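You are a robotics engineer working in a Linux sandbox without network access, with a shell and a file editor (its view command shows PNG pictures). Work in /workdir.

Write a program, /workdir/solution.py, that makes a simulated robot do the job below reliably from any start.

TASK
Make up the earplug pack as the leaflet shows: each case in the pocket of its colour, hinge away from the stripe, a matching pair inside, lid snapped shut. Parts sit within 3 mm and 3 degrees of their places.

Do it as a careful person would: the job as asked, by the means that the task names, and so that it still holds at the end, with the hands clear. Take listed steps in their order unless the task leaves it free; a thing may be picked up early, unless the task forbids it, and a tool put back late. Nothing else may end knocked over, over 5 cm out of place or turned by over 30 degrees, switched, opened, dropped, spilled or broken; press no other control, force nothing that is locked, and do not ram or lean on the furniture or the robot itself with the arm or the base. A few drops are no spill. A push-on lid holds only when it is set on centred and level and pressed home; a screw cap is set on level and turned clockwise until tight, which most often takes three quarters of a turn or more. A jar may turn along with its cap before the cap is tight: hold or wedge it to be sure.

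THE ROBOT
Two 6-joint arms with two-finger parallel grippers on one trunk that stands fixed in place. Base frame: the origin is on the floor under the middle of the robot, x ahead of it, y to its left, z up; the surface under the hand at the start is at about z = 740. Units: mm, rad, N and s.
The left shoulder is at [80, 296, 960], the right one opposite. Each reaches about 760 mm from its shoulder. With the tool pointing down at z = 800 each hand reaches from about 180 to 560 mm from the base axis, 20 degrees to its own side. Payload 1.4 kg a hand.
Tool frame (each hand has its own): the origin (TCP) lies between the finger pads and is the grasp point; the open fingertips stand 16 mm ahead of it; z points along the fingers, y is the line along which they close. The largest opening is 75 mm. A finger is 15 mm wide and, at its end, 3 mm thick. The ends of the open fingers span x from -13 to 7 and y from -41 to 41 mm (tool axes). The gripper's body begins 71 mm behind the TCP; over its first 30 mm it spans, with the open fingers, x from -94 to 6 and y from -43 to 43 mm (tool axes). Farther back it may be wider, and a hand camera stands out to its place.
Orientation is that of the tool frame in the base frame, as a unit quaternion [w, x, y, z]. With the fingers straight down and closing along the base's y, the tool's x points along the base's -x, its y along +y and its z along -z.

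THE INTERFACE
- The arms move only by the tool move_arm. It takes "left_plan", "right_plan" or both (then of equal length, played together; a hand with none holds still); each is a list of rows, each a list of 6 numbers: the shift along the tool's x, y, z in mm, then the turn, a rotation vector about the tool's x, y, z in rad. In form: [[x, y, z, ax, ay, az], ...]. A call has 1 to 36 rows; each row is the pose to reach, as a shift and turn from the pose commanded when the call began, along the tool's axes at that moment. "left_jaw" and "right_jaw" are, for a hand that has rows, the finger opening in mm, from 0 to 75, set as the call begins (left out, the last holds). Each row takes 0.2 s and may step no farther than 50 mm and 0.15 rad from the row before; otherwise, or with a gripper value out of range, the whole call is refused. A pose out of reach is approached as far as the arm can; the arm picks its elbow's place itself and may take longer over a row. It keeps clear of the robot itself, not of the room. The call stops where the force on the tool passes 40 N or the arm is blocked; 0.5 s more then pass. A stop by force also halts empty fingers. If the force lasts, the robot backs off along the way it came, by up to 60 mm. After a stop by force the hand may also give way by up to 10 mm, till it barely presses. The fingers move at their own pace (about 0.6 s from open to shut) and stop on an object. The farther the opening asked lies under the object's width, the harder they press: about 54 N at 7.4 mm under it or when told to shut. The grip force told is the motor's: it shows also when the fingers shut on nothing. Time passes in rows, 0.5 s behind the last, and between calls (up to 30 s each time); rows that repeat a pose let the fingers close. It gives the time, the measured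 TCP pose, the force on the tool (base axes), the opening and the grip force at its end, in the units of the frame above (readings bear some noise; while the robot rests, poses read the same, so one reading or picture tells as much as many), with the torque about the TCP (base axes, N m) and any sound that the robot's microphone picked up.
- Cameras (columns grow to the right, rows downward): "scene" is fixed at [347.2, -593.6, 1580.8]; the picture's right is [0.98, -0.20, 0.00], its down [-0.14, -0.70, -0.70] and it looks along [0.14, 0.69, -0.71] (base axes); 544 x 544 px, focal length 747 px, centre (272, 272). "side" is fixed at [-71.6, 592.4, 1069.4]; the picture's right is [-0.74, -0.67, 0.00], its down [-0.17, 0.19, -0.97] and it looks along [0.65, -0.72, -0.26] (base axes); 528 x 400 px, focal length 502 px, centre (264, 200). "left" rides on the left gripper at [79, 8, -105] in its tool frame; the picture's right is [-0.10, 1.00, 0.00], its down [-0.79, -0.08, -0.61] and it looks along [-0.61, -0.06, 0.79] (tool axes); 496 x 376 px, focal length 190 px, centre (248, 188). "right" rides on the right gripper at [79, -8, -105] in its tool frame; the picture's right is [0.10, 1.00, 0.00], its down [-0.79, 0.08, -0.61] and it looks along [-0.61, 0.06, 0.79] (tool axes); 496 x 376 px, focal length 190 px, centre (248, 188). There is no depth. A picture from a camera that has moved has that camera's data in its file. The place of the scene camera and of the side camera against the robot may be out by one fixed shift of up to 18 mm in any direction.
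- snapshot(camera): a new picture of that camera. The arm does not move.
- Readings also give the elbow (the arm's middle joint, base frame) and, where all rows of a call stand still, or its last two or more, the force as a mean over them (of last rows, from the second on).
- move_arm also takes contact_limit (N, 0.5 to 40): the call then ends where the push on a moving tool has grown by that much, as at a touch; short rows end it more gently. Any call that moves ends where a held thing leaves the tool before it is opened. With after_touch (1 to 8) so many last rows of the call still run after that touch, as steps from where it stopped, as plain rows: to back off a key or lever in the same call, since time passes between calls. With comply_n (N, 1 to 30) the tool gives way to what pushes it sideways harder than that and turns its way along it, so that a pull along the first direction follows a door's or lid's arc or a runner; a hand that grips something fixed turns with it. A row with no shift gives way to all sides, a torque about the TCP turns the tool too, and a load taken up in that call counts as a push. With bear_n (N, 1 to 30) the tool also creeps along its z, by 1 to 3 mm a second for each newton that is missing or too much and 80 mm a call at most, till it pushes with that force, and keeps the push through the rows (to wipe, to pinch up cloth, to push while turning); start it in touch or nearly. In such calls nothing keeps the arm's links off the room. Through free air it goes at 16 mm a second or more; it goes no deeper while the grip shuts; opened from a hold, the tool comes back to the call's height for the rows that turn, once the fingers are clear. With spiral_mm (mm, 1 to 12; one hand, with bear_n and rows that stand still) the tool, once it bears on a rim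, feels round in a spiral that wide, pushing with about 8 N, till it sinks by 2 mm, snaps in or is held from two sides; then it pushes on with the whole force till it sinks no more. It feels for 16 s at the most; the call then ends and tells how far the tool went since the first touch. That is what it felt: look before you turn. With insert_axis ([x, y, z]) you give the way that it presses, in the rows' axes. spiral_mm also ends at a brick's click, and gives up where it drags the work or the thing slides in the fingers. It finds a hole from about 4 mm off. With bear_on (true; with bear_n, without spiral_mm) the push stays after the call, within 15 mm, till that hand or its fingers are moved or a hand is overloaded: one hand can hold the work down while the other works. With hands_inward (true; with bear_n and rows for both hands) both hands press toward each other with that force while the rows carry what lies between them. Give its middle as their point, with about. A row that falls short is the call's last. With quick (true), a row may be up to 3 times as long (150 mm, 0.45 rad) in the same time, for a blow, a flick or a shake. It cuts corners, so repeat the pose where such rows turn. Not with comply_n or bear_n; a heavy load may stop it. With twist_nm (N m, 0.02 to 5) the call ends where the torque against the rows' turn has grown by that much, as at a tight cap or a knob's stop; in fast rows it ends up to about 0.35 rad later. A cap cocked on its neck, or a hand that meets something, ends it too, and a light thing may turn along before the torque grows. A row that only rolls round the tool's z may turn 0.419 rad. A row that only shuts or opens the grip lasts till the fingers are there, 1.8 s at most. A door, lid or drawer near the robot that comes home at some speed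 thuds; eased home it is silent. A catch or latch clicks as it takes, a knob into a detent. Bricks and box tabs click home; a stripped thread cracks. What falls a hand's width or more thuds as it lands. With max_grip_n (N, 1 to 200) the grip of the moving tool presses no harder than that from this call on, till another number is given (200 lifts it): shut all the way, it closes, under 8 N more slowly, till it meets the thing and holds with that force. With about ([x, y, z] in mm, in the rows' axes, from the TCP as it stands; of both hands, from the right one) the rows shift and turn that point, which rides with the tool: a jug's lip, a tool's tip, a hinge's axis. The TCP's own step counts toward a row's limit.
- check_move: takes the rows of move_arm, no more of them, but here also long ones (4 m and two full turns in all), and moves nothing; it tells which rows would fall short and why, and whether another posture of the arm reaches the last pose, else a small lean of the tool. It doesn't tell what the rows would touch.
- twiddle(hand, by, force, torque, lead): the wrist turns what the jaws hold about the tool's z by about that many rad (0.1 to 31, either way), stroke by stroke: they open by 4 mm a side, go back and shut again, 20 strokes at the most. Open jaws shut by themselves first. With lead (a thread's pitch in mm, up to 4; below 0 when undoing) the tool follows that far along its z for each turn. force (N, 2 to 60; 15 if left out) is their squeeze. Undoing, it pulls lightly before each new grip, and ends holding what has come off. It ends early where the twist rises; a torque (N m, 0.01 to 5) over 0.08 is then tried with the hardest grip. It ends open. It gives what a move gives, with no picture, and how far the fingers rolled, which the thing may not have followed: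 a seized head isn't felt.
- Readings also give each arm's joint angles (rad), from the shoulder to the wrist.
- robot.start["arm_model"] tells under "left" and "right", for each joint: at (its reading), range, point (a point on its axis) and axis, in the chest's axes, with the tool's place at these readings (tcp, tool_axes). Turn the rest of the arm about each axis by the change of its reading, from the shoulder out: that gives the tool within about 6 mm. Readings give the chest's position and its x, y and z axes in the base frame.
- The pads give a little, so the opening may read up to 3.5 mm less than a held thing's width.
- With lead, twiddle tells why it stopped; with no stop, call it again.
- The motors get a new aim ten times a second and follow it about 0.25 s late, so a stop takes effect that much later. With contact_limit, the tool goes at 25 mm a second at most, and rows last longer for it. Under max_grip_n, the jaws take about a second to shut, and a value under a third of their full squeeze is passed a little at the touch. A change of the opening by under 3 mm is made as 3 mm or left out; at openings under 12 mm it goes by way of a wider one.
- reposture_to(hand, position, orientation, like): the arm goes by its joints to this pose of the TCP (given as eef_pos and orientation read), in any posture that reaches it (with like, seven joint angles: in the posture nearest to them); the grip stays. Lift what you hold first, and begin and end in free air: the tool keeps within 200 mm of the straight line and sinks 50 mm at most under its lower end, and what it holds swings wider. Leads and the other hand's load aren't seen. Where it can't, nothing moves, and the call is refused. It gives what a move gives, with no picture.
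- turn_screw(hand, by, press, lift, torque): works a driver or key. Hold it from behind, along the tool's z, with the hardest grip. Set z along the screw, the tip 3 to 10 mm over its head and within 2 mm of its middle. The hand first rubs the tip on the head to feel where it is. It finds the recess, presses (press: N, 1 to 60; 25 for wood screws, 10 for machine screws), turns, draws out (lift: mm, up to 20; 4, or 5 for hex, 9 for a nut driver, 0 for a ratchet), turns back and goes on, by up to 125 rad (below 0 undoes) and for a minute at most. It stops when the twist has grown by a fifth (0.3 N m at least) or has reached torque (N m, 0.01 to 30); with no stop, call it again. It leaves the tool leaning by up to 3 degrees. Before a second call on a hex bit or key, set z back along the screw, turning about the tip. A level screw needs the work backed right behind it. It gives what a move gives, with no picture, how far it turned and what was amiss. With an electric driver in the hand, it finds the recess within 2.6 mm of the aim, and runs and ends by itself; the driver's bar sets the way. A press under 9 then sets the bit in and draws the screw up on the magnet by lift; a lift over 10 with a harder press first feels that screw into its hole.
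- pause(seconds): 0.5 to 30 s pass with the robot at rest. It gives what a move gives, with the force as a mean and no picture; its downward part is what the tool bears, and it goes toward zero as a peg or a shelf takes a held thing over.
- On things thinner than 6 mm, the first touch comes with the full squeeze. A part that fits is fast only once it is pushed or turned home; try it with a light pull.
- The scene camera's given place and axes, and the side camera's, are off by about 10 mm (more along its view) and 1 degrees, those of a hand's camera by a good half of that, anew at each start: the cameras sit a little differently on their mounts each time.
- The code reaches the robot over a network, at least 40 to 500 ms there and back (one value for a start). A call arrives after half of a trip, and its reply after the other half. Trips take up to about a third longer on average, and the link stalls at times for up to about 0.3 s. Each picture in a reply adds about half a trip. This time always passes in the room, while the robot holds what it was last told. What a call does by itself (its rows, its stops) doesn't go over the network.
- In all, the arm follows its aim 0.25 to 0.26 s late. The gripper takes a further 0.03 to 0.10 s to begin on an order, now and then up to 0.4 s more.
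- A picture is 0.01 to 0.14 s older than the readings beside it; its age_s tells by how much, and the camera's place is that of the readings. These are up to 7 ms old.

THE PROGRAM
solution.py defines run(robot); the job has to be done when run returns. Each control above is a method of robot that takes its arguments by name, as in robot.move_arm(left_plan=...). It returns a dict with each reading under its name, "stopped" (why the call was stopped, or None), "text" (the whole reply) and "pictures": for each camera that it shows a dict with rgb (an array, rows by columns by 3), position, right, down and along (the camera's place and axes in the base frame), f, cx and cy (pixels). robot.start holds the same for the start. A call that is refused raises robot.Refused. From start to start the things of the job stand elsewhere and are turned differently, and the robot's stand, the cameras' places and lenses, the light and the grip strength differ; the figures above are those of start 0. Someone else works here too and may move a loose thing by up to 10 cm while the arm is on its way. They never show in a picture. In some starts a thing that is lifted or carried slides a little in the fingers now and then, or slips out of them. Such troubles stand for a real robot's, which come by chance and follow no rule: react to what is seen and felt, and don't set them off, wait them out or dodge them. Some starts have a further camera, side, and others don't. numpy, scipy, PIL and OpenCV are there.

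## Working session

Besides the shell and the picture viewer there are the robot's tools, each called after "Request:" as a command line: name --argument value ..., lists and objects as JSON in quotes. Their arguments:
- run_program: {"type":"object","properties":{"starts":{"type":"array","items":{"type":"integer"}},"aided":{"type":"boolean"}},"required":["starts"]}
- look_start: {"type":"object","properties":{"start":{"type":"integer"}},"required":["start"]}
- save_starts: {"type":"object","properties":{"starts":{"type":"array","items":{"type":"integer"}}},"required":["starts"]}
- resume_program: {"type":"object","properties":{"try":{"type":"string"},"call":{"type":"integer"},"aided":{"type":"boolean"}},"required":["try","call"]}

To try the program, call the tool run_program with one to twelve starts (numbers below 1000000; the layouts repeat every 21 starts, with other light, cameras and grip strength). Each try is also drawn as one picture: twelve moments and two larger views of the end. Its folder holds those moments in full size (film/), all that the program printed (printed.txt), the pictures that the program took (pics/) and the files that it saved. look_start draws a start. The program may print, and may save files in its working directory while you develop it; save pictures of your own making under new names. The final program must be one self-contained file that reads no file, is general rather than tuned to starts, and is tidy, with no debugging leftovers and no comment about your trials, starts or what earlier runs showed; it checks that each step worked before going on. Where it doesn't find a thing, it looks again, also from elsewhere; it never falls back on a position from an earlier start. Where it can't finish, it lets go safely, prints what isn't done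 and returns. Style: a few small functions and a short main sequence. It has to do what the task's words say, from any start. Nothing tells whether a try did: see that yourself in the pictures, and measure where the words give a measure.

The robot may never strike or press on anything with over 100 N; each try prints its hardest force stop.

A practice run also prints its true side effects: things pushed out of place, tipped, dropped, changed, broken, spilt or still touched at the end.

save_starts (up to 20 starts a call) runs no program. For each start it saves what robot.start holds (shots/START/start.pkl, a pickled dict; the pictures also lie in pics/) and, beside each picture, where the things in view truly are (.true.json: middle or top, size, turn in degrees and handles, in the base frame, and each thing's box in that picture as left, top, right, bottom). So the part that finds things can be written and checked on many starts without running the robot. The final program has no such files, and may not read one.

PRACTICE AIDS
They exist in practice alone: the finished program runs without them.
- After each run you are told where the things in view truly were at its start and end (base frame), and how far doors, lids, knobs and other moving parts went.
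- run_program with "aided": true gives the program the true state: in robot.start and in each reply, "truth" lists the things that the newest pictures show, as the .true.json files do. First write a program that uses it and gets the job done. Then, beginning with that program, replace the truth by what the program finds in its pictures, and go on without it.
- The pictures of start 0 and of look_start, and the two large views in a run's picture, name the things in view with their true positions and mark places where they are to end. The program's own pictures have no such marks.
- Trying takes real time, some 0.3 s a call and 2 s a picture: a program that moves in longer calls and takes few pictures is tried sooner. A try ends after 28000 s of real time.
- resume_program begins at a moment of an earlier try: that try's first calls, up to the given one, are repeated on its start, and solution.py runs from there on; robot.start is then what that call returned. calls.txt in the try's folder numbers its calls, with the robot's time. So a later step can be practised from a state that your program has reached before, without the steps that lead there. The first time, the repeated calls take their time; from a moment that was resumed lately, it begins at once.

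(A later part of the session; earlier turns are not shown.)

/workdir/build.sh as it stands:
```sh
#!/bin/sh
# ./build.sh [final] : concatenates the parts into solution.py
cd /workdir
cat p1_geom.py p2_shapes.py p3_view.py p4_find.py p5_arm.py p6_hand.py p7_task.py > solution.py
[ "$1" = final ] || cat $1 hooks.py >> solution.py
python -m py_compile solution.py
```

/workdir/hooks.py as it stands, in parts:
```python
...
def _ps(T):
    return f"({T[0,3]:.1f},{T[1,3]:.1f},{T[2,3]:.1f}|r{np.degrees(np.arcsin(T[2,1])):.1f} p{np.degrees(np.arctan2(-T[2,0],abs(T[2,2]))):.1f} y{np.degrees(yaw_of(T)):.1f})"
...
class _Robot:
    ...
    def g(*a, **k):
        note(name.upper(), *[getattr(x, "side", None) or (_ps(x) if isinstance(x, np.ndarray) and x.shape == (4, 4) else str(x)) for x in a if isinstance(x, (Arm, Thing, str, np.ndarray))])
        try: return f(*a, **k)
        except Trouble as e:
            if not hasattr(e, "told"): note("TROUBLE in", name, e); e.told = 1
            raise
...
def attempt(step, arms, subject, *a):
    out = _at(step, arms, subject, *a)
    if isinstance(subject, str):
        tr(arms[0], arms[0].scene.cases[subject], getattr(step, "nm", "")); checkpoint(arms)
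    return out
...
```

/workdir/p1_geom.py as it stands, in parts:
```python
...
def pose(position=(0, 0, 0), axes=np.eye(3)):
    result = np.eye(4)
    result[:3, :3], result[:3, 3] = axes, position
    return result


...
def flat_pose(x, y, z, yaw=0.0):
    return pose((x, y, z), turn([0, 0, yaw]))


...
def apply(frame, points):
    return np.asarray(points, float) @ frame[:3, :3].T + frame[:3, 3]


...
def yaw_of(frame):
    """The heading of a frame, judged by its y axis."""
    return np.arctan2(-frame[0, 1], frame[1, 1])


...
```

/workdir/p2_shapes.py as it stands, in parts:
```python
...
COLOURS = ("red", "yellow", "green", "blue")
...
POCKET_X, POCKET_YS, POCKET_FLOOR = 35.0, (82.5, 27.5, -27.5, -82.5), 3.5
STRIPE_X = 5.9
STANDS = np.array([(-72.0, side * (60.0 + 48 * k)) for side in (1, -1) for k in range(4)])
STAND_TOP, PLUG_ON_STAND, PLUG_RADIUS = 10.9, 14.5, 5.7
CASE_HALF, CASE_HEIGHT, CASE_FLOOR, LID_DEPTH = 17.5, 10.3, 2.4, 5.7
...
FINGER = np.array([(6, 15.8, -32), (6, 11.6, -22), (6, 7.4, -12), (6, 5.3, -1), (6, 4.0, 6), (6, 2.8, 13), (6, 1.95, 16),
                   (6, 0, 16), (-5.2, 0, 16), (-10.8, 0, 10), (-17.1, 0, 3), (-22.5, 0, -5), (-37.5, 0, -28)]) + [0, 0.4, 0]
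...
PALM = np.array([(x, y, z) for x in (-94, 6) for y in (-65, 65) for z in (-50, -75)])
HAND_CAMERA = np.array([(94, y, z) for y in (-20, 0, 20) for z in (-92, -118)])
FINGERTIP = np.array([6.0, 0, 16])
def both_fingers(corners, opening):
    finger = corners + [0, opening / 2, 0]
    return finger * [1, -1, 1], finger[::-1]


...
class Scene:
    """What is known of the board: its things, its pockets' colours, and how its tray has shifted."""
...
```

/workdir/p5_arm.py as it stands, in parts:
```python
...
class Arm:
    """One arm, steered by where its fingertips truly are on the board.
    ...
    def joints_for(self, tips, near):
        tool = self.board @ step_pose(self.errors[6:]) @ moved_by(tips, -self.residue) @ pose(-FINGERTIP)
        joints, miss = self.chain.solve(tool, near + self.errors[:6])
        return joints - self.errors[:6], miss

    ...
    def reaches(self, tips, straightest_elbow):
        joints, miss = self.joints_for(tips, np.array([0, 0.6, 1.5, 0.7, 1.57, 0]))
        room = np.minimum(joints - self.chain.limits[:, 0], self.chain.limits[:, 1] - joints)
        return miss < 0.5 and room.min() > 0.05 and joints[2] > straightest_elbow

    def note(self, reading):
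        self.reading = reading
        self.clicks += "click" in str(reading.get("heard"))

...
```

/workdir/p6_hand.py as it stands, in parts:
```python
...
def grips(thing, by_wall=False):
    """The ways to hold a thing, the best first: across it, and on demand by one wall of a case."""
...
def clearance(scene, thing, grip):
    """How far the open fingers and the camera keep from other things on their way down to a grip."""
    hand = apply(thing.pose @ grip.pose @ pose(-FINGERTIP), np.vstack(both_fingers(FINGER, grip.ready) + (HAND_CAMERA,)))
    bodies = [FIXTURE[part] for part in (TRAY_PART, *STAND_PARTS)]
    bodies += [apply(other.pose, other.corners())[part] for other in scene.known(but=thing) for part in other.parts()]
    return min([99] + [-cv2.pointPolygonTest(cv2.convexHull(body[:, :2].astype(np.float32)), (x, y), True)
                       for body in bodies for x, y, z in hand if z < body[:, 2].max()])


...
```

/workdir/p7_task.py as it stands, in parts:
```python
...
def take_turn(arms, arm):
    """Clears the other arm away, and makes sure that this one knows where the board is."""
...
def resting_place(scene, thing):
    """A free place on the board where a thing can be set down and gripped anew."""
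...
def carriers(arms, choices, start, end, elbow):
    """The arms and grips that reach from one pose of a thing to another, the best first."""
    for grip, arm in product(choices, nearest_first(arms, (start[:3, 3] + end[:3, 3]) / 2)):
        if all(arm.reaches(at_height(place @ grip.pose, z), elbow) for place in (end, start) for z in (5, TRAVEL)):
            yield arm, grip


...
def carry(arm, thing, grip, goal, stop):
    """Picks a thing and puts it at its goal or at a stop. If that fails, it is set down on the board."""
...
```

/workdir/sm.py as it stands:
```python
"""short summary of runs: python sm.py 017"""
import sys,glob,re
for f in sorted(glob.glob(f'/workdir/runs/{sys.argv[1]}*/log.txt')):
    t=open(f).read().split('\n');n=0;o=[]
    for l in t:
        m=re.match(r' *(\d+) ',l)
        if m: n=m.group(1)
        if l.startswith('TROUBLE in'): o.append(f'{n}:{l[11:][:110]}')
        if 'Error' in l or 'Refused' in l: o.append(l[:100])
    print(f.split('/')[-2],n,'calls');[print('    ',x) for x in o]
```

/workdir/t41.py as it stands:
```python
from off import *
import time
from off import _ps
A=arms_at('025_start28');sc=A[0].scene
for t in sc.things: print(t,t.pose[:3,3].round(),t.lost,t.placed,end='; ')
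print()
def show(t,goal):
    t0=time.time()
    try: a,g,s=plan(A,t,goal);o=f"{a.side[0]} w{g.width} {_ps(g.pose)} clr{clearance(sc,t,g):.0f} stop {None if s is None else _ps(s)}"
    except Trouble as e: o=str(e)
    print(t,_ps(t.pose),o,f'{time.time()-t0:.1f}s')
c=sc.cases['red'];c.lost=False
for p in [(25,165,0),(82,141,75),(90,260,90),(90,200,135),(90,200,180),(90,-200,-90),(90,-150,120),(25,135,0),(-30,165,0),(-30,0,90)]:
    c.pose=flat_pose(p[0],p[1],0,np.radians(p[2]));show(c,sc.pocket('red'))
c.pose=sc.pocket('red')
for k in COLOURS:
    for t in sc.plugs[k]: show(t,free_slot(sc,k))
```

```bash
cd /workdir && python - <<'E'
s=open('p6_hand.py').read()
s=s.replace('''    """How far the open fingers and the camera keep from other things on their way down to a grip."""
    hand = apply(thing.pose @ grip.pose @ pose(-FINGERTIP), np.vstack(both_fingers(FINGER, grip.ready) + (HAND_CAMERA,)))
''','''    """How far the open hand keeps from other things on its way down to a grip."""
    hand = apply(thing.pose @ grip.pose @ pose(-FINGERTIP), np.vstack(both_fingers(FINGER, grip.ready) + (PALM, HAND_CAMERA)))
''')
s=s.replace('''    return min([99] + [-cv2.pointPolygonTest(cv2.convexHull(body[:, :2].astype(np.float32)), (x, y), True)
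                       for body in bodies for x, y, z in hand if z < body[:, 2].max()])
''','''    gaps = [-cv2.pointPolygonTest(cv2.convexHull(body[:, :2].astype(np.float32)), (x, y), True)
            for body in bodies for x, y, z in hand if z < body[:, 2].max()]
    return min(gaps + list(LEAFLET_FOOT + LEAFLET_SLOPE * hand[:, 2] - hand[:, 0]))
''')
open('p6_hand.py','w').write(s)
s=open('p2_shapes.py').read()
s=s.replace('''STRIPE_X = 5.9
''','''STRIPE_X = 5.9
LEAFLET_FOOT, LEAFLET_SLOPE = 135.0, 0.65
''')
open('p2_shapes.py','w').write(s)
s=open('p5_arm.py').read()
s=s.replace('''        joints, miss = self.joints_for(tips, np.array([0, 0.6, 1.5, 0.7, 1.57, 0]))
''','''        if abs(yaw_of(tips)) > 2.3:
            return False
        joints, miss = self.joints_for(tips, np.array([0, 0.6, 1.5, 0.7, 1.57, 0]))
''')
open('p5_arm.py','w').write(s)
E
cat > e14.py <<'E'

# experiment: every case is first carried by a wall to a stop
_grips = grips
def run(robot):
    scene = Scene()
    arms = [Arm(robot, "left", scene), Arm(robot, "right", scene)]
    for arm in arms: attempt(survey, arms, arm)
    for k, colour in enumerate(COLOURS):
        case = scene.cases[colour]
        stop = resting_place(scene, case) @ flat_pose(0, 0, 0, np.radians([0, 0, 0, 90 * np.sign(case.pose[1, 3])][k]))
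        choices = [g for g in grips(case, True) if g.width < 5 and (abs(g.pose[0, 3]) > 15) == (k != 1) and clearance(scene, case, g) > 3]
        try:
            arm, grip = next(carriers(arms, choices, case.pose, stop, 0.7))
            note("WALL", colour, arm.side, _ps(grip.pose), _ps(stop))
            carry(take_turn(arms, arm), case, grip, None, stop)
        except (Trouble, StopIteration) as e: note("TROUBLE in wall", repr(e))
        print(colour, attempt(seat_case, arms, colour))
E
./build.sh e14.py && python t41.py | sed -n 3,7p
```

```text
red case (82.0,141.0,0.0|r0.0 p-0.0 y75.0) l w1.0 (-16.7,3.0,6.5|r0.0 p28.0 y-90.0) clr9 stop (-55.0,0.0,0.0|r0.0 p-0.0 y-0.0) 0.5s
red case (90.0,260.0,0.0|r0.0 p-0.0 y90.0) l w1.0 (-16.7,3.0,6.5|r0.0 p28.0 y-90.0) clr4 stop (-55.0,0.0,0.0|r0.0 p-0.0 y-0.0) 0.3s
red case (90.0,200.0,0.0|r0.0 p-0.0 y135.0) l w1.0 (-16.7,3.0,6.5|r0.0 p38.0 y-90.0) clr32 stop (-55.0,0.0,0.0|r0.0 p-0.0 y-0.0) 0.4s
red case (90.0,200.0,0.0|r0.0 p-0.0 y180.0) l w34.3 (3.0,-0.0,5.9|r0.0 p28.0 y180.0) clr4 stop (-55.0,0.0,0.0|r0.0 p-0.0 y90.0) 3.0s
red case (90.0,-200.0,0.0|r0.0 p0.0 y-90.0) r w1.0 (-16.7,-3.0,6.5|r0.0 p28.0 y90.0) clr4 stop (-55.0,0.0,0.0|r0.0 p-0.0 y-0.0) 0.3s
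```

Request:
run_program --starts '[28,25]' --aided true

```text
start 28: the program ran to its end; ended at 518 s after 324 calls; force stops 0; side effects: none; picture: runs/027_start28/film.png
truly, at the start (base frame, mm): tinted case middle [535.0, 195.0, 756.0], turned -90.0 degrees; silicone plug middle [438.0, -78.0, 766.0], turned -90.0 degrees; silicone plug middle [438.0, 186.0, 766.0], turned -90.0 degrees; tinted case middle [535.0, -205.0, 756.0], turned -90.0 degrees; silicone plug middle [438.0, 90.0, 766.0], turned -90.0 degrees; silicone plug middle [438.0, -174.0, 766.0], turned -90.0 degrees; tinted case middle [535.0, 265.0, 756.0], turned -90.0 degrees; silicone plug middle [438.0, 138.0, 766.0], turned -90.0 degrees; silicone plug middle [438.0, -30.0, 766.0], turned -90.0 degrees; tinted case middle [535.0, -135.0, 756.0], turned -90.0 degrees; silicone plug middle [438.0, -126.0, 766.0], turned -90.0 degrees; silicone plug middle [438.0, 234.0, 766.0], turned -90.0 degrees; yellow pyjama top middle [479.0, -617.0, 769.0], its own corners (two of the hem, then the upper outer ends) [[417.0, -598.0, 742.0], [446.0, -686.0, 742.0], [476.0, -713.0, 741.0], [438.0, -533.0, 741.0]], the middle of its top edge [580.0, -636.0, 742.0], 21% lying open; folded pyjama top middle [648.0, -489.0, 782.0], turned 75.0 degrees; folded pyjama top middle [641.0, -487.0, 761.0], turned 74.0 degrees; yellow case lid middle [571.0, -205.0, 767.0], turned to 146.3 degrees (shut 0.0, open 170.0)
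truly, at the end (base frame, mm): tinted case middle [544.0, 113.0, 760.0], turned -90.0 degrees; silicone plug middle [438.0, -78.0, 766.0], turned -90.0 degrees; silicone plug middle [438.0, 186.0, 766.0], turned -90.0 degrees; tinted case middle [545.0, 58.0, 760.0], turned -90.0 degrees; silicone plug middle [438.0, 90.0, 766.0], turned -90.0 degrees; silicone plug middle [438.0, -174.0, 766.0], turned -90.0 degrees; tinted case middle [545.0, 3.0, 760.0], turned -90.0 degrees; silicone plug middle [438.0, 138.0, 766.0], turned -90.0 degrees; silicone plug middle [438.0, -30.0, 766.0], turned -90.0 degrees; tinted case middle [545.0, -52.0, 760.0], turned -90.0 degrees; silicone plug middle [438.0, -126.0, 766.0], turned -90.0 degrees; silicone plug middle [438.0, 234.0, 766.0], turned -90.0 degrees; blue case lid middle [581.0, -52.0, 771.0], turned to 148.1 degrees (shut 0.0, open 170.0); green case lid middle [581.0, 3.0, 771.0], turned to 148.5 degrees (shut 0.0, open 170.0); pack tray middle [539.0, 30.0, 755.0], turned -90.0 degrees; earplug board middle [510.0, 30.0, 751.0], turned -90.0 degrees
truly, parts that move: yellow case lid turns from 0 (shut) to 170 (open) degrees: 146.3 at the start, 146.3 to 147.9 on the way, 147.9 at the end; blue case lid turns from 0 (shut) to 170 (open) degrees: 146.3 at the start, 146.3 to 148.1 on the way, 148.1 at the end; red case lid turns from 0 (shut) to 170 (open) degrees: 146.3 at the start, 146.3 to 147.6 on the way, 147.6 at the end; green case lid turns from 0 (shut) to 170 (open) degrees: 146.3 at the start, 146.3 to 148.5 on the way, 148.5 at the end
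red None
yellow None
green None
blue None

start 25: the program ran to its end; ended at 373 s after 213 calls; force stops 0; side effects: none; picture: runs/027_start25/film.png
truly, at the start (base frame, mm): tinted case middle [535.0, 95.0, 756.0], turned -90.0 degrees; silicone plug middle [438.0, -178.0, 766.0], turned -90.0 degrees; silicone plug middle [438.0, 86.0, 766.0], turned -90.0 degrees; tinted case middle [535.0, -305.0, 756.0], turned -90.0 degrees; silicone plug middle [438.0, -10.0, 766.0], turned -90.0 degrees; silicone plug middle [438.0, -274.0, 766.0], turned -90.0 degrees; tinted case middle [535.0, 165.0, 756.0], turned -90.0 degrees; silicone plug middle [438.0, 38.0, 766.0], turned -90.0 degrees; silicone plug middle [438.0, -130.0, 766.0], turned -90.0 degrees; tinted case middle [535.0, -235.0, 756.0], turned -90.0 degrees; silicone plug middle [438.0, -226.0, 766.0], turned -90.0 degrees; silicone plug middle [438.0, 134.0, 766.0], turned -90.0 degrees; yellow pyjama top middle [480.0, -716.0, 768.0], its own corners (two of the hem, then the upper outer ends) [[417.0, -698.0, 742.0], [446.0, -785.0, 742.0], [476.0, -812.0, 741.0], [436.0, -634.0, 741.0]], the middle of its top edge [580.0, -737.0, 742.0], 20% lying open; yellow case lid middle [571.0, -305.0, 767.0], turned to 146.3 degrees (shut 0.0, open 170.0)
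truly, at the end (base frame, mm): tinted case middle [544.0, 13.0, 760.0], turned -90.0 degrees; silicone plug middle [438.0, -178.0, 766.0], turned -90.0 degrees; silicone plug middle [438.0, 86.0, 766.0], turned -90.0 degrees; tinted case middle [546.0, -43.0, 760.0], turned -90.0 degrees; silicone plug middle [438.0, -10.0, 766.0], turned -90.0 degrees; silicone plug middle [438.0, -274.0, 766.0], turned -90.0 degrees; tinted case middle [545.0, -98.0, 760.0], turned -90.0 degrees; silicone plug middle [438.0, 38.0, 766.0], turned -90.0 degrees; silicone plug middle [438.0, -130.0, 766.0], turned -90.0 degrees; tinted case middle [545.0, -153.0, 760.0], turned -90.0 degrees; silicone plug middle [438.0, -226.0, 766.0], turned -90.0 degrees; silicone plug middle [438.0, 134.0, 766.0], turned -90.0 degrees; blue case lid middle [581.0, -153.0, 771.0], turned to 147.4 degrees (shut 0.0, open 170.0); green case lid middle [581.0, -98.0, 771.0], turned to 147.6 degrees (shut 0.0, open 170.0); pack tray middle [540.0, -70.0, 755.0], turned -90.0 degrees; earplug board middle [510.0, -70.0, 751.0], turned -90.0 degrees
truly, parts that move: yellow case lid turns from 0 (shut) to 170 (open) degrees: 146.3 at the start, 146.3 to 147 on the way, 147 at the end; blue case lid turns from 0 (shut) to 170 (open) degrees: 146.3 at the start, 146.3 to 147.4 on the way, 147.4 at the end; green case lid turns from 0 (shut) to 170 (open) degrees: 146.3 at the start, 146.3 to 147.6 on the way, 147.6 at the end; red case lid turns from 0 (shut) to 170 (open) degrees: 146.3 at the start, 146.3 to 147 on the way, 147 at the end
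red None
yellow None
green None
blue None
```

```bash
cd /workdir && python sm.py 027; grep -n "WALL" runs/027_start2*/log.txt; sed -n '/WALL red/,/SEAT_CASE/p' runs/027_start28/log.txt | cut -c1-170 | head -70
```

```text
027_start25 213 calls
     106:pick the green case has moved
     106:wall Trouble('the green case has moved')
027_start28 324 calls
     132:pick the green case isn't where it was
     132:wall Trouble("the green case isn't where it was")
     288:put the blue case doesn't go down into its place
runs/027_start25/log.txt:29:WALL red right (-16.7,-3.0,6.5|r0.0 p43.0 y90.0) (-55.0,0.0,0.0|r0.0 p-0.0 y-0.0)
runs/027_start25/log.txt:90:WALL yellow right (-3.0,16.7,6.5|r0.0 p28.0 y-0.0) (-55.0,0.0,0.0|r0.0 p-0.0 y-0.0)
runs/027_start25/log.txt:157:WALL green left (-16.7,3.0,6.5|r0.0 p28.0 y-90.0) (-55.0,0.0,0.0|r0.0 p-0.0 y-0.0)
runs/027_start25/log.txt:235:WALL blue right (-16.7,-3.0,6.5|r0.0 p28.0 y90.0) (-55.0,0.0,0.0|r0.0 p-0.0 y-90.0)
runs/027_start28/log.txt:29:WALL red left (-16.7,3.0,6.5|r0.0 p28.0 y-90.0) (-55.0,0.0,0.0|r0.0 p-0.0 y-0.0)
runs/027_start28/log.txt:108:WALL yellow right (-3.0,16.7,6.5|r0.0 p28.0 y-0.0) (-55.0,0.0,0.0|r0.0 p-0.0 y-0.0)
runs/027_start28/log.txt:179:WALL green left (-16.7,3.0,6.5|r0.0 p28.0 y-90.0) (-55.0,0.0,0.0|r0.0 p-0.0 y-0.0)
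runs/027_start28/log.txt:269:WALL blue right (-16.7,-3.0,6.5|r0.0 p28.0 y90.0) (-55.0,0.0,0.0|r0.0 p-0.0 y-90.0)
WALL red left (-16.7,3.0,6.5|r0.0 p28.0 y-90.0) (-55.0,0.0,0.0|r0.0 p-0.0 y-0.0)
  17 r 16r (-164.3,-378.5,180.0|r-0.0 p10.3 y3.4) dq[-600 -606  549  138 -156 -628] miss[-3  1  3  0  1  4] w75.1 F[1 0 0] 
PICK left red case
  18 l 36r (8.2,169.3,44.6|r0.0 p27.8 y-90.3) dq[  208   758  -595   -46  -470 -1347] miss[ 2  0  0 -2 -2  6] w15.4 F[3 0 0] 
  20 pause 
  22 pause 
  24 pause 
  24 look (8.0,169.2,45.1|r-0.4 p27.7 y-90.3) jump[-0.2 -0.2  0.5] sh 0.89 chi 1.1 tray[ 0.  -0.1] c2.6
       red case (25.0,164.8,0.0|r-0.0 p-0.0 y0.8) d[ 0.1 -0.2  0. ] lid 147 sh 0.81 ov 0.87 TRUE [ 25.  165.   -0.2] t0 y0
  25 l 9r (8.9,168.3,7.8|r0.3 p28.0 y-89.2) dq[   2   43   78 -141   -2   25] miss[ 1  3 -5  6  0  2] w15.4 F[3 1 0] 
  27 pause 
  29 pause 
  31 pause 
  31 look (8.2,168.5,7.0|r0.1 p28.0 y-89.2) jump[-0.7  0.3 -0.8] sh 0.82 chi 0.7 tray[-0.  0.] c2.5
       red case (25.8,165.2,0.0|r-0.0 p0.0 y-0.7) d[0.8 0.4 0. ] lid 147 sh 0.85 ov 0.84 TRUE [ 25.  165.   -0.2] t0 y0
  32 l 6r (9.0,168.1,6.5|r0.8 p27.3 y-90.5) dq[  4   0   0   0  10 -19] miss[-2  0  0  0 -3  2] w15.4 F[0 0 0] 
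  34 pause 
  36 pause 
  38 pause 
  38 look (8.7,168.0,6.3|r0.7 p27.3 y-90.5) jump[-0.3 -0.2 -0.2] sh 0.85 chi 0.8 tray[0.  0.1] c2.5
       red case (25.4,165.9,0.0|r-0.0 p0.0 y-0.7) d[-0.4  0.7  0. ] lid 147 sh 0.79 ov 0.83 TRUE [ 25.  165.   -0.2] t0 y0
  39 l 6r (8.7,168.0,6.3|r0.7 p27.3 y-90.5) dq[0 0 0 0 0 0] miss[0 0 0 0 0 0] w0.8 F[0 1 0] 
SET_DOWN left red case (-55.0,0.0,0.0|r0.0 p-0.0 y-0.0)
  40 l 8r (7.7,167.9,46.0|r0.9 p27.3 y-90.5) dq[  0 -59 -53 112   0  -1] miss[  0   9 -13   7   0  -1] w0.8 F[1 0 0] 
  41 l 14r (-69.8,2.2,44.1|r-0.1 p27.3 y-89.9) dq[ 399 -122  229 -287   63  448] miss[ 3 -7  9 -3  1  1] w0.8 F[ 4 -2  0] 
  43 pause 
  45 pause 
  47 pause 
  47 look (-68.1,2.4,45.2|r0.3 p27.2 y-89.8) jump[1.7 0.3 1.1] sh 0.88 chi 1.7 tray[0.1 0.1] c2.4
       red case (-51.4,0.6,39.4|r0.1 p-0.1 y-0.2) d[-0.  -0.1  0.4] lid 147 sh 0.80 ov 0.77 TRUE [-51.    0.   38.8] t0 y0
  48 l 9r (-71.6,0.6,12.3|r0.3 p27.3 y-90.1) dq[   4   53   53 -103   -4    1] miss[-3  4 -4  6 -3 -1] w0.8 F[-2  2  1] 
  49 l 6r (-74.1,2.1,6.8|r-0.3 p26.9 y-90.1) dq[ 0 13  0  0  0  0] miss[ 0  1  0 -2  0  0] w0.8 F[-1  1  2] 
  50 l 3r (-74.1,2.1,6.8|r-0.3 p26.9 y-90.1) dq[0 0 0 0 0 0] miss[0 0 0 0 0 0] w11.9 F[0 1 0] 
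  51 l 7r (-72.7,1.3,11.7|r0.1 p27.2 y-90.1) dq[  0 -18   0   0   0   0] miss[ 0 -7  0 -2  0  0] w11.9 F[ 1  0 -1] 
  52 l 8r (-72.9,1.2,43.9|r-0.1 p27.1 y-90.1) dq[  0 -59 -41 100   0   0] miss[ 0 -5  4 -3  0  0] w11.9 F[2 0 0] 
SEAT_CASE red
```

```bash
cd /workdir && sed -n '/WALL blue/,$p' runs/027_start28/log.txt | grep -v pause | cut -c1-160 | sed -n '/^PUT/,$p' | head -75
```

```text
PUT left blue case
 227 l 8r (-57.1,2.8,46.5|r0.9 p42.2 y-90.0) dq[ -1 -81 -33 114   0  -1] miss[-1  6 -6  3  0 -1] w34.3 F[-4  1  0] 
 228 l 36r (35.0,-85.1,44.8|r-0.7 p42.6 y-0.2) dq[ 288  352 -621   27 1104 1599] miss[ 2 -4  7 -1  6  2] w34.3 F[ 2 -1  0] 
 229 look (34.1,-84.8,42.7|r-0.5 p42.5 y-0.3) jump[-1.   0.3 -2.2] sh 0.93 chi 1.9 tray[ 0.1 -0.1] c1.4
       blue case (36.9,-84.9,36.7|r-0.5 p-0.9 y0.0) d[ 0.   0.  -0.1] lid 147 sh 0.84 ov 0.83 TRUE [ 36.  -84.   37.8] t2 y0
 230 l 7r (34.1,-83.7,18.5|r-0.4 p41.9 y-0.4) dq[ -2  39  15 -50  -5   0] miss[ 1 -3  4 -7  2  0] w34.3 F[ 3 -3 -1] 
 231 look (33.2,-85.2,18.8|r-0.5 p41.9 y-0.5) jump[-0.9 -1.6  0.2] sh 0.87 chi 2.0 tray[ 0.3 -0.1] c1.7
       blue case (36.0,-85.3,13.2|r-0.5 p0.1 y-0.2) d[0.  0.  0.3] lid 147 sh 0.90 ov 0.85 TRUE [ 35.  -85.   13.8] t1 y0
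 232 l 6r (33.8,-84.6,19.1|r-0.6 p42.1 y0.1) dq[0 0 0 0 8 8] miss[ 0  0  0  0  1 -1] w34.3 F[0 0 0] 
 233 look (33.8,-84.5,19.1|r-0.6 p42.1 y0.1) jump[-0.   0.1  0. ] sh 0.87 chi 1.4 tray[ 0.3 -0.1] c1.4
       blue case (36.6,-84.5,13.5|r-0.6 p-0.0 y0.4) d[0.  0.  0.3] lid 147 sh 0.87 ov 0.84 TRUE [ 36.  -84.   13.8] t1 y1
 234 l 9r (31.8,-82.6,9.3|r0.0 p41.4 y0.1) dq[ 0 21  0  0  0  0] miss[ 0  2  4 -1  0  0] w34.3 F[-6  7  0] 
 235 look (31.8,-82.5,9.9|r0.1 p41.5 y0.1) jump[-0.1  0.1  0.6] sh 0.83 chi 1.4 tray[ 0.3 -0.1] c1.5
       blue case (34.6,-82.5,5.1|r0.1 p1.3 y0.5) d[0. 0. 1.] lid 147 sh 0.91 ov 0.83 TRUE [ 34.  -82.    4.8] t1 y1
 236 l 6r (31.3,-82.8,10.4|r0.1 p41.5 y0.0) dq[0 6 0 0 0 0] miss[-1  8 -2  0  0  0] w34.3 F[-3  4  1] 
 237 look (31.8,-82.5,9.9|r0.1 p41.5 y0.1) jump[ 0.6  0.4 -0.5] sh 0.83 chi 0.6 tray[-0.  -0.1] c1.5
       blue case (34.6,-82.4,5.0|r0.1 p1.3 y0.5) d[0. 0. 1.] lid 147 sh 0.91 ov 0.83 TRUE [ 34.  -82.    4.8] t1 y1
 238 look (31.8,-82.4,9.8|r0.1 p41.5 y0.1) jump[ 0.  0. -0.] sh 0.81 chi 0.4 tray[-0.2 -0.1] c1.6
       blue case (34.6,-82.4,5.0|r0.1 p1.3 y0.5) d[0. 0. 1.] lid 147 sh 0.89 ov 0.83 TRUE [ 34.  -82.    4.8] t1 y1
 239 l 6r (31.6,-83.8,13.7|r-0.1 p43.0 y-0.3) dq[  4 -34  52 -55   9 -14] miss[-2 -7  0 -3 -3 -4] w34.3 F[ 3 -3 -1] 
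 240 look (32.0,-82.9,13.8|r-0.0 p43.0 y-0.3) jump[0.4 0.9 0.1] sh 0.81 chi 1.3 tray[-0.3 -0.1] c1.2
       blue case (34.9,-83.0,8.3|r-0.1 p-1.1 y0.1) d[-0.  -0.   0.3] lid 147 sh 0.88 ov 0.86 TRUE [ 34.  -83.    8.8] t1 y0
 241 l 6r (33.1,-84.1,16.8|r-0.5 p43.2 y-0.1) dq[ 0 -9  0  0  0  3] miss[ 0 -5  2  0  0 -2] w34.3 F[0 1 0] 
 242 look (32.6,-83.9,16.4|r-0.5 p43.2 y-0.1) jump[-0.5  0.2 -0.5] sh 0.82 chi 1.1 tray[-0.4 -0. ] c1.5
       blue case (35.5,-84.0,10.8|r-0.5 p-1.0 y0.3) d[-0.  -0.   0.3] lid 147 sh 0.90 ov 0.86 TRUE [ 35.  -83.   10.8] t2 y1
 243 l 8r (31.0,-82.4,10.0|r-0.0 p42.7 y-0.0) dq[ 0 16  0  0  0  0] miss[0 5 0 0 0 0] w34.3 F[-4  3  1] 
 244 look (31.4,-82.7,10.6|r-0.1 p42.8 y-0.0) jump[ 0.4 -0.2  0.6] sh 0.79 chi 0.6 tray[-0.4 -0.1] c1.2
       blue case (34.3,-82.7,5.6|r-0.1 p-0.2 y0.3) d[0.  0.  0.9] lid 147 sh 0.86 ov 0.84 TRUE [ 33.  -82.    4.8] t1 y1
 245 l 6r (31.8,-82.5,10.3|r-0.1 p42.9 y0.0) dq[0 7 0 0 0 0] miss[ 0  6  0  2 -2  0] w34.3 F[-4  4  1] 
 246 look (31.6,-82.7,9.8|r-0.1 p42.8 y0.0) jump[-0.2 -0.2 -0.5] sh 0.78 chi 0.5 tray[-0.4 -0. ] c1.2
       blue case (34.4,-82.7,5.3|r-0.1 p0.7 y0.3) d[0.  0.  1.3] lid 147 sh 0.91 ov 0.83 TRUE [ 33.  -82.    4.8] t1 y1
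 247 look (31.6,-82.7,9.9|r-0.1 p42.8 y0.0) jump[0. 0. 0.] sh 0.80 chi 0.5 tray[-0.4 -0. ] c1.2
       blue case (34.5,-82.7,5.3|r-0.1 p0.6 y0.4) d[0.  0.  1.2] lid 147 sh 0.89 ov 0.83 TRUE [ 33.  -82.    4.8] t1 y1
 248 l 6r (34.4,-82.6,14.6|r-0.4 p43.8 y-0.3) dq[  1 -21  20 -23   5  -9] miss[ 3 -6  0  3  3  3] w34.3 F[ 4 -4 -1] 
 249 look (33.9,-83.8,15.3|r-0.4 p43.8 y-0.4) jump[-0.4 -1.3  0.7] sh 0.81 chi 1.3 tray[-0.4 -0. ] c0.9
       blue case (36.9,-83.9,9.8|r-0.4 p-1.7 y-0.1) d[-0.  -0.   0.2] lid 147 sh 0.92 ov 0.86 TRUE [ 36.  -83.    9.8] t2 y0
 250 l 6r (33.4,-83.6,15.0|r-0.5 p43.7 y-0.2) dq[ 0 -8  0  7  0  8] miss[ 0 -8  0  4  0  3] w34.3 F[ 1 -1  0] 
 251 look (33.2,-83.4,14.8|r-0.4 p43.7 y-0.2) jump[-0.2  0.2 -0.2] sh 0.82 chi 0.9 tray[-0.5 -0.1] c1.6
       blue case (36.2,-83.5,9.2|r-0.5 p-1.5 y0.2) d[-0.  -0.   0.2] lid 147 sh 0.89 ov 0.86 TRUE [ 35.  -83.    9.8] t2 y0
 252 l 6r (32.8,-83.9,14.5|r-0.4 p43.5 y-0.6) dq[ 0 -8  0  0 -2 -7] miss[ 0 -8  0  0  3 -2] w34.3 F[ 0 -1  0] 
 253 look (33.0,-83.9,14.8|r-0.4 p43.6 y-0.6) jump[0.2 0.  0.3] sh 0.83 chi 0.7 tray[-0.5 -0.1] c1.4
       blue case (36.0,-84.0,9.2|r-0.4 p-1.4 y-0.2) d[-0.  -0.   0.2] lid 147 sh 0.90 ov 0.86 TRUE [ 35.  -83.    9.8] t2 y0
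 254 l 6r (33.1,-83.5,15.3|r-0.1 p43.7 y-1.0) dq[ 0 -7  0  0  0 -7] miss[ 0 -5 -3  3  0  2] w34.3 F[ 6 -6  0] 
 255 look (32.2,-82.7,13.7|r0.0 p43.5 y-1.0) jump[-0.9  0.8 -1.6] sh 0.82 chi 1.6 tray[-0.5 -0.1] c0.5
       blue case (35.1,-82.8,8.1|r0.0 p-1.3 y-0.6) d[-0.  -0.   0.2] lid 147 sh 0.89 ov 0.86 TRUE [ 34.  -82.    8.8] t2 y0
 256 l 6r (33.0,-85.7,22.8|r-0.8 p44.1 y-0.7) dq[ 0 -9  0  0  0  9] miss[-2  9 -4  0  0  0] w34.3 F[ 2 -4  0] 
 257 look (34.7,-85.4,23.6|r-1.0 p44.2 y-0.6) jump[1.7 0.2 0.8] sh 0.84 chi 1.3 tray[-0.5 -0.1] c1.3
       blue case (37.8,-85.6,16.9|r-1.0 p-3.4 y-0.4) d[ 0.  -0.  -0.9] lid 147 sh 0.77 ov 0.79 TRUE [ 37.  -85.   17.8] t3 y0
 258 l 10r (31.6,-82.4,9.2|r-0.1 p43.2 y-0.6) dq[ 0 26  0  0  0  0] miss[0 1 0 2 0 0] w34.3 F[ 2 -2  0] 
 259 look (31.4,-82.3,9.9|r-0.1 p43.2 y-0.6) jump[-0.1  0.1  0.7] sh 0.78 chi 1.0 tray[-0.5 -0.1] c1.3
       blue case (34.3,-82.4,5.4|r-0.1 p0.2 y-0.4) d[-0.   0.   1.3] lid 147 sh 0.87 ov 0.84 TRUE [ 33.  -82.    4.8] t1 y0
 260 l 6r (31.5,-82.2,9.9|r-0.1 p43.2 y-0.6) dq[0 7 0 0 0 0] miss[ 0  7  0  0 -1  0] w34.3 F[ 2 -3  1] 
 261 look (31.5,-82.4,9.9|r-0.1 p43.2 y-0.6) jump[-0.  -0.2 -0. ] sh 0.78 chi 0.6 tray[-0.5 -0. ] c1.3
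       blue case (34.4,-82.4,5.4|r-0.1 p0.1 y-0.3) d[-0.   0.   1.3] lid 147 sh 0.82 ov 0.83 TRUE [ 33.  -82.    4.8] t1 y0
 262 look (31.5,-82.4,9.9|r-0.1 p43.2 y-0.6) jump[-0.  0.  0.] sh 0.79 chi 0.5 tray[-0.5 -0.1] c1.3
       blue case (34.4,-82.4,5.5|r-0.1 p0.1 y-0.4) d[-0.   0.   1.4] lid 147 sh 0.77 ov 0.83 TRUE [ 33.  -82.    4.8] t1 y0
 263 l 6r (33.4,-85.1,19.0|r-0.7 p44.0 y0.0) dq[  2  -8 -12  11   9   9] miss[-1  4 -5  4  0 -3] w34.3 F[ 4 -4  1] 
 264 look (31.7,-85.9,17.8|r-0.6 p43.9 y-0.1) jump[-1.7 -0.8 -1.2] sh 0.83 chi 1.9 tray[-0.5 -0. ] c0.3
       blue case (34.7,-86.0,12.3|r-0.6 p-1.8 y0.2) d[-0.  -0.   0.3] lid 147 sh 0.84 ov 0.82 TRUE [ 34.  -86.   12.8] t2 y0
 265 l 6r (33.8,-83.9,18.3|r0.1 p44.6 y-0.0) dq[ 0  0  0 -5 13 -9] miss[ 0 -1 -1  2 -1  2] w34.3 F[0 0 1] 
 266 look (34.3,-84.5,19.2|r-0.0 p44.7 y-0.1) jump[ 0.5 -0.6  1. ] sh 0.82 chi 1.2 tray[-0.6 -0.1] c1.2
       blue case (37.4,-84.5,13.9|r-0.0 p-2.8 y0.1) d[-0.   0.   0.4] lid 147 sh 0.84 ov 0.81 TRUE [ 36.  -84.   13.8] t3 y1
 267 l 9r (32.2,-82.0,9.2|r0.7 p44.0 y0.0) dq[ 0 21  0  0  0  0] miss[ 0  3  1  0 -2  0] w34.3 F[-3  2  1] 
 268 look (32.1,-82.3,9.8|r0.6 p44.0 y-0.0) jump[-0.1 -0.3  0.6] sh 0.74 chi 1.4 tray[-0.6 -0.1] c1.4
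       blue case (35.1,-82.2,5.4|r0.6 p-0.5 y0.2) d[-0.   0.   1.4] lid 147 sh 0.80 ov 0.82 TRUE [ 34.  -82.    4.8] t2 y1
 269 l 6r (32.5,-82.6,10.8|r0.5 p44.1 y-0.0) dq[0 7 0 0 0 0] miss[ 0  9 -1  2  0  0] w34.3 F[ 2 -2  1] 
 270 look (32.2,-82.3,9.8|r0.6 p44.0 y0.0) jump[-0.3  0.4 -1. ] sh 0.73 chi 0.9 tray[-0.6 -0.1] c1.4
       blue case (35.1,-82.2,5.5|r0.6 p-0.6 y0.1) d[-0.   0.   1.4] lid 147 sh 0.86 ov 0.82 TRUE [ 34.  -82.    4.8] t2 y1
 271 look (32.2,-82.2,9.8|r0.6 p44.0 y0.0) jump[0. 0. 0.] sh 0.74 chi 0.7 tray[-0.6 -0.1] c1.4
       blue case (35.2,-82.2,5.4|r0.6 p-0.6 y0.1) d[-0.   0.   1.4] lid 147 sh 0.79 ov 0.82 TRUE [ 34.  -82.    4.8] t2 y1
 272 l 6r (34.6,-85.3,19.7|r-0.5 p44.1 y0.1) dq[ -3 -15  -2   7 -13   7] miss[ 0 -3 13 -9 -1  0] w34.3 F[ 3 -2  0] 
 273 look (35.4,-84.6,19.9|r-0.5 p44.2 y0.1) jump[0.7 0.7 0.3] sh 0.82 chi 0.6 tray[-0.6 -0.1] c1.3
       blue case (38.4,-84.7,14.5|r-0.5 p-1.9 y0.3) d[-0.   0.   0.3] lid 147 sh 0.74 ov 0.82 TRUE [ 37.  -84.   14.8] t2 y1
 274 l 6r (34.3,-85.0,18.9|r-0.4 p44.0 y0.0) dq[ 0  0  0  7 -5  0] miss[-1 -2  2  3 -3  0] w34.3 F[-4  3 -1] 
 275 look (34.7,-84.4,19.5|r-0.4 p44.0 y0.1) jump[0.4 0.6 0.6] sh 0.80 chi 1.2 tray[-0.6 -0.1] c1.2
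```

```bash
cd /workdir && sed -n '/WALL green/,/^PUT/p' runs/027_start28/log.txt | grep -v pause | cut -c1-160 | head -40;  sed -n '/WALL green/,/^PUT/p' runs/027_start25/log.txt | grep -v pause | cut -c1-160 | head -14
```

```text
WALL green left (-16.7,3.0,6.5|r0.0 p28.0 y-90.0) (-55.0,0.0,0.0|r0.0 p-0.0 y-0.0)
PICK left green case
 126 l 36r (7.6,239.9,43.6|r-0.1 p27.7 y-91.4) dq[ -589  -257   538    36  -660 -2155] miss[-1  0 -6  2 -6  3] w14.0 F[2 0 0] 
 132 look (9.0,238.8,44.4|r0.0 p27.7 y-91.2) jump[ 1.4 -1.1  0.8] sh 0.89 chi 1.7 tray[ 0.2 -0.1] c2.3
       green case (25.3,235.8,-0.0|r-0.0 p-0.0 y-1.2) d[0. 0. 0.] lid 147 sh 0.00 ov 0.00 TRUE [ 12.  151.   -0.2] t0 y82
TROUBLE in pick the green case isn't where it was
TROUBLE in wall Trouble("the green case isn't where it was")
SEAT_CASE green
SEARCH green case
 133 l 36r (-34.4,209.8,101.6|r0.1 p12.0 y0.1) dq[ 156 -263  224 -192  508 1751] miss[-1 -1  9 -8 -3 -3] w14.0 F[0 0 1] 
 134 look (-33.6,211.4,102.0|r0.1 p12.2 y0.4) jump[0.8 1.7 0.4] sh 0.91 chi 2.4 tray[ 0.1 -0.1] c0.4
       spot green case (12.4,150.5,0.0|r0.0 p0.0 y82.7) 0.92
PICK left green case
 135 l 34r (12.3,146.9,44.6|r0.1 p27.9 y82.7) dq[ 204  426 -526  418  444 1670] miss[ 0 -4  7 -3  2  1] w47.0 F[-3  2 -1] 
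 138 look (12.2,145.7,44.5|r0.0 p27.6 y82.6) jump[-0.1 -1.2 -0.1] sh 0.98 chi 2.2 tray[-0.  -0.1] c1.7
       green case (12.1,151.0,-0.0|r-0.0 p0.0 y81.6) d[-0.3  0.4 -0. ] lid 147 sh 0.91 ov 0.84 TRUE [ 12.  151.   -0.2] t0 y82
 139 l 9r (11.8,147.6,4.7|r0.2 p28.1 y81.8) dq[  -1   26  102 -137    8  -20] miss[ -1 -12  14  -8  -1  -6] w47.0 F[ 1  0 -1] 
 145 look (11.5,147.5,4.1|r0.3 p28.1 y81.8) jump[-0.3 -0.1 -0.6] sh 0.93 chi 1.6 tray[-0.1 -0.2] c2.2
       green case (12.1,151.1,-0.0|r-0.0 p0.0 y81.0) d[ 0.1  0.2 -0. ] lid 147 sh 0.86 ov 0.80 TRUE [ 12.  151.   -0.2] t0 y82
 146 l 6r (11.6,147.8,5.1|r0.2 p29.7 y80.8) dq[10  0  0  0 29 -7] miss[ 0  0 -1  0  1 -2] w47.0 F[-1  0  0] 
 147 look (11.6,146.7,5.3|r0.1 p29.6 y80.7) jump[ 0.  -1.1  0.2] sh 0.94 chi 2.0 tray[ 0. -0.] c1.8
       green case (11.6,151.4,-0.0|r-0.0 p0.0 y80.1) d[-0.5  0.2 -0. ] lid 147 sh 0.91 ov 0.80 TRUE [ 12.  151.   -0.2] t0 y82
 148 l 6r (11.5,146.4,5.2|r0.2 p29.5 y80.7) dq[0 0 0 0 0 0] miss[0 0 0 0 2 0] w34.3 F[-1  0  0] 
SET_DOWN left green case (-55.0,0.0,0.0|r0.0 p-0.0 y-0.0)
 149 l 8r (11.3,146.7,45.5|r0.2 p29.5 y80.8) dq[ -1 -45 -73 118   0  -1] miss[ 0  2 -2  0  0 -1] w34.3 F[ 3 -2  1] 
 150 l 33r (-60.9,1.4,40.3|r0.3 p29.3 y-0.1) dq[  302  -378   719  -874  -206 -1197] miss[ 0 -8 -5  5  0  2] w34.3 F[ 1 -1  0] 
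 151 look (-60.6,3.0,41.2|r0.6 p29.4 y-0.1) jump[0.3 1.5 0.9] sh 0.82 chi 1.4 tray[0.2 0. ] c0.9
       green case (-56.0,3.0,35.8|r0.7 p2.0 y-1.0) d[ 0.  -0.1 -0. ] lid 147 sh 0.77 ov 0.66 TRUE [-57.    3.   36.8] t1 y0
 152 l 8r (-60.5,1.5,10.0|r0.0 p29.6 y0.1) dq[   2   61   33 -103   -4    6] miss[ 1  3 -7  2  0 -1] w34.3 F[-1  1  1] 
 153 l 6r (-61.3,2.1,7.7|r0.2 p29.3 y0.1) dq[ 0 10  0  0  0  0] miss[0 5 0 0 0 0] w34.3 F[0 1 0] 
 154 l 3r (-61.3,2.1,7.7|r0.2 p29.3 y0.1) dq[0 0 0 0 0 0] miss[0 0 0 0 0 0] w44.3 F[0 0 0] 
 155 l 7r (-58.7,0.4,15.1|r-0.4 p30.0 y0.2) dq[  0 -17   0   0   0   0] miss[ 1 -1  0  0  1  0] w44.3 F[-1  1  0] 
 156 l 7r (-56.4,0.9,45.5|r-0.5 p30.3 y0.2) dq[ -1 -58 -33  91   0  -1] miss[ 3 -1  2  5  0  3] w44.3 F[ 0  0 -1] 
 157 l 18r (-159.8,295.3,180.5|r0.1 p10.5 y-0.0) dq[-725 -552  195  627 -306 -667] miss[ 1  9 -4  4  0  1] w44.3 F[-2  1 -1] 
PICK right green case
 158 r 25r (-57.7,-0.3,48.0|r-0.2 p28.2 y0.1) dq[ 929  739 -512 -438  354  924] miss[-1  4  4 -8 -4  3] w47.0 F[1 0 0] 
 159 look (-57.0,-0.5,48.6|r-0.1 p28.2 y-0.0) jump[ 0.7 -0.3  0.6] sh 0.89 chi 0.7 tray[0.2 0. ] c0.4
       green case (-56.9,2.0,-0.0|r0.0 p0.0 y-0.6) d[-1.9  2.  -0. ] lid 147 sh 0.71 ov 0.73 TRUE [-57.    2.   -0.2] t0 y-1
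 160 r 10r (-60.2,3.3,9.2|r0.1 p28.2 y-0.4) dq[   8   71   46 -109    2   20] miss[-3  5 -1  1 -1  2] w47.0 F[-2 -2  1] 
 161 look (-59.5,2.1,8.5|r-0.0 p28.1 y-0.5) jump[ 0.6 -1.2 -0.7] sh 0.80 chi 1.8 tray[ 0.4 -0. ] c0.1
WALL green left (-16.7,3.0,6.5|r0.0 p28.0 y-90.0) (-55.0,0.0,0.0|r0.0 p-0.0 y-0.0)
  99 r 18r (-184.3,-259.2,179.4|r0.1 p10.1 y-0.0) dq[ -527 -1042  1049     6   -99  -531] miss[-2  0  2  1  2 -2] w14.2 F[1 0 1] 
PICK left green case
 100 l 36r (9.2,240.9,47.4|r0.4 p27.7 y-90.8) dq[  321   894  -689  -126  -467 -1299] miss[ 2  9 -5  3 -6 -2] w14.2 F[-6  1  0] 
 106 look (10.6,241.5,48.1|r0.5 p27.5 y-90.6) jump[1.4 0.6 0.7] sh 0.86 chi 1.8 tray[ 0.1 -0. ] c2.0
       green case (24.9,235.7,-0.0|r-0.0 p-0.0 y-1.0) d[0. 0. 0.] lid 147 sh 0.00 ov -0.01 TRUE [-36.  232.   -0.2] t0 y-8
       spot green case (-37.1,230.6,0.0|r-0.0 p0.0 y-7.0) 0.76
TROUBLE in pick the green case has moved
TROUBLE in wall Trouble('the green case has moved')
SEAT_CASE green
PICK left green case
 107 l 34r (-41.5,232.1,42.4|r0.3 p27.5 y-7.0) dq[ 161 -335  622 -666  577 1577] miss[ 0 -6  1 -4 -3  1] w47.2 F[ 1  0 -1] 
 108 look (-40.2,232.9,42.1|r0.1 p27.4 y-6.9) jump[ 1.3  0.8 -0.3] sh 0.91 chi 2.0 tray[ 0. -0.] c0.3
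       green case (-36.2,232.4,-0.0|r-0.0 p0.0 y-8.6) d[ 1.   1.8 -0. ] lid 147 sh 0.94 ov 0.76 TRUE [-36.  232.   -0.2] t0 y-8
```

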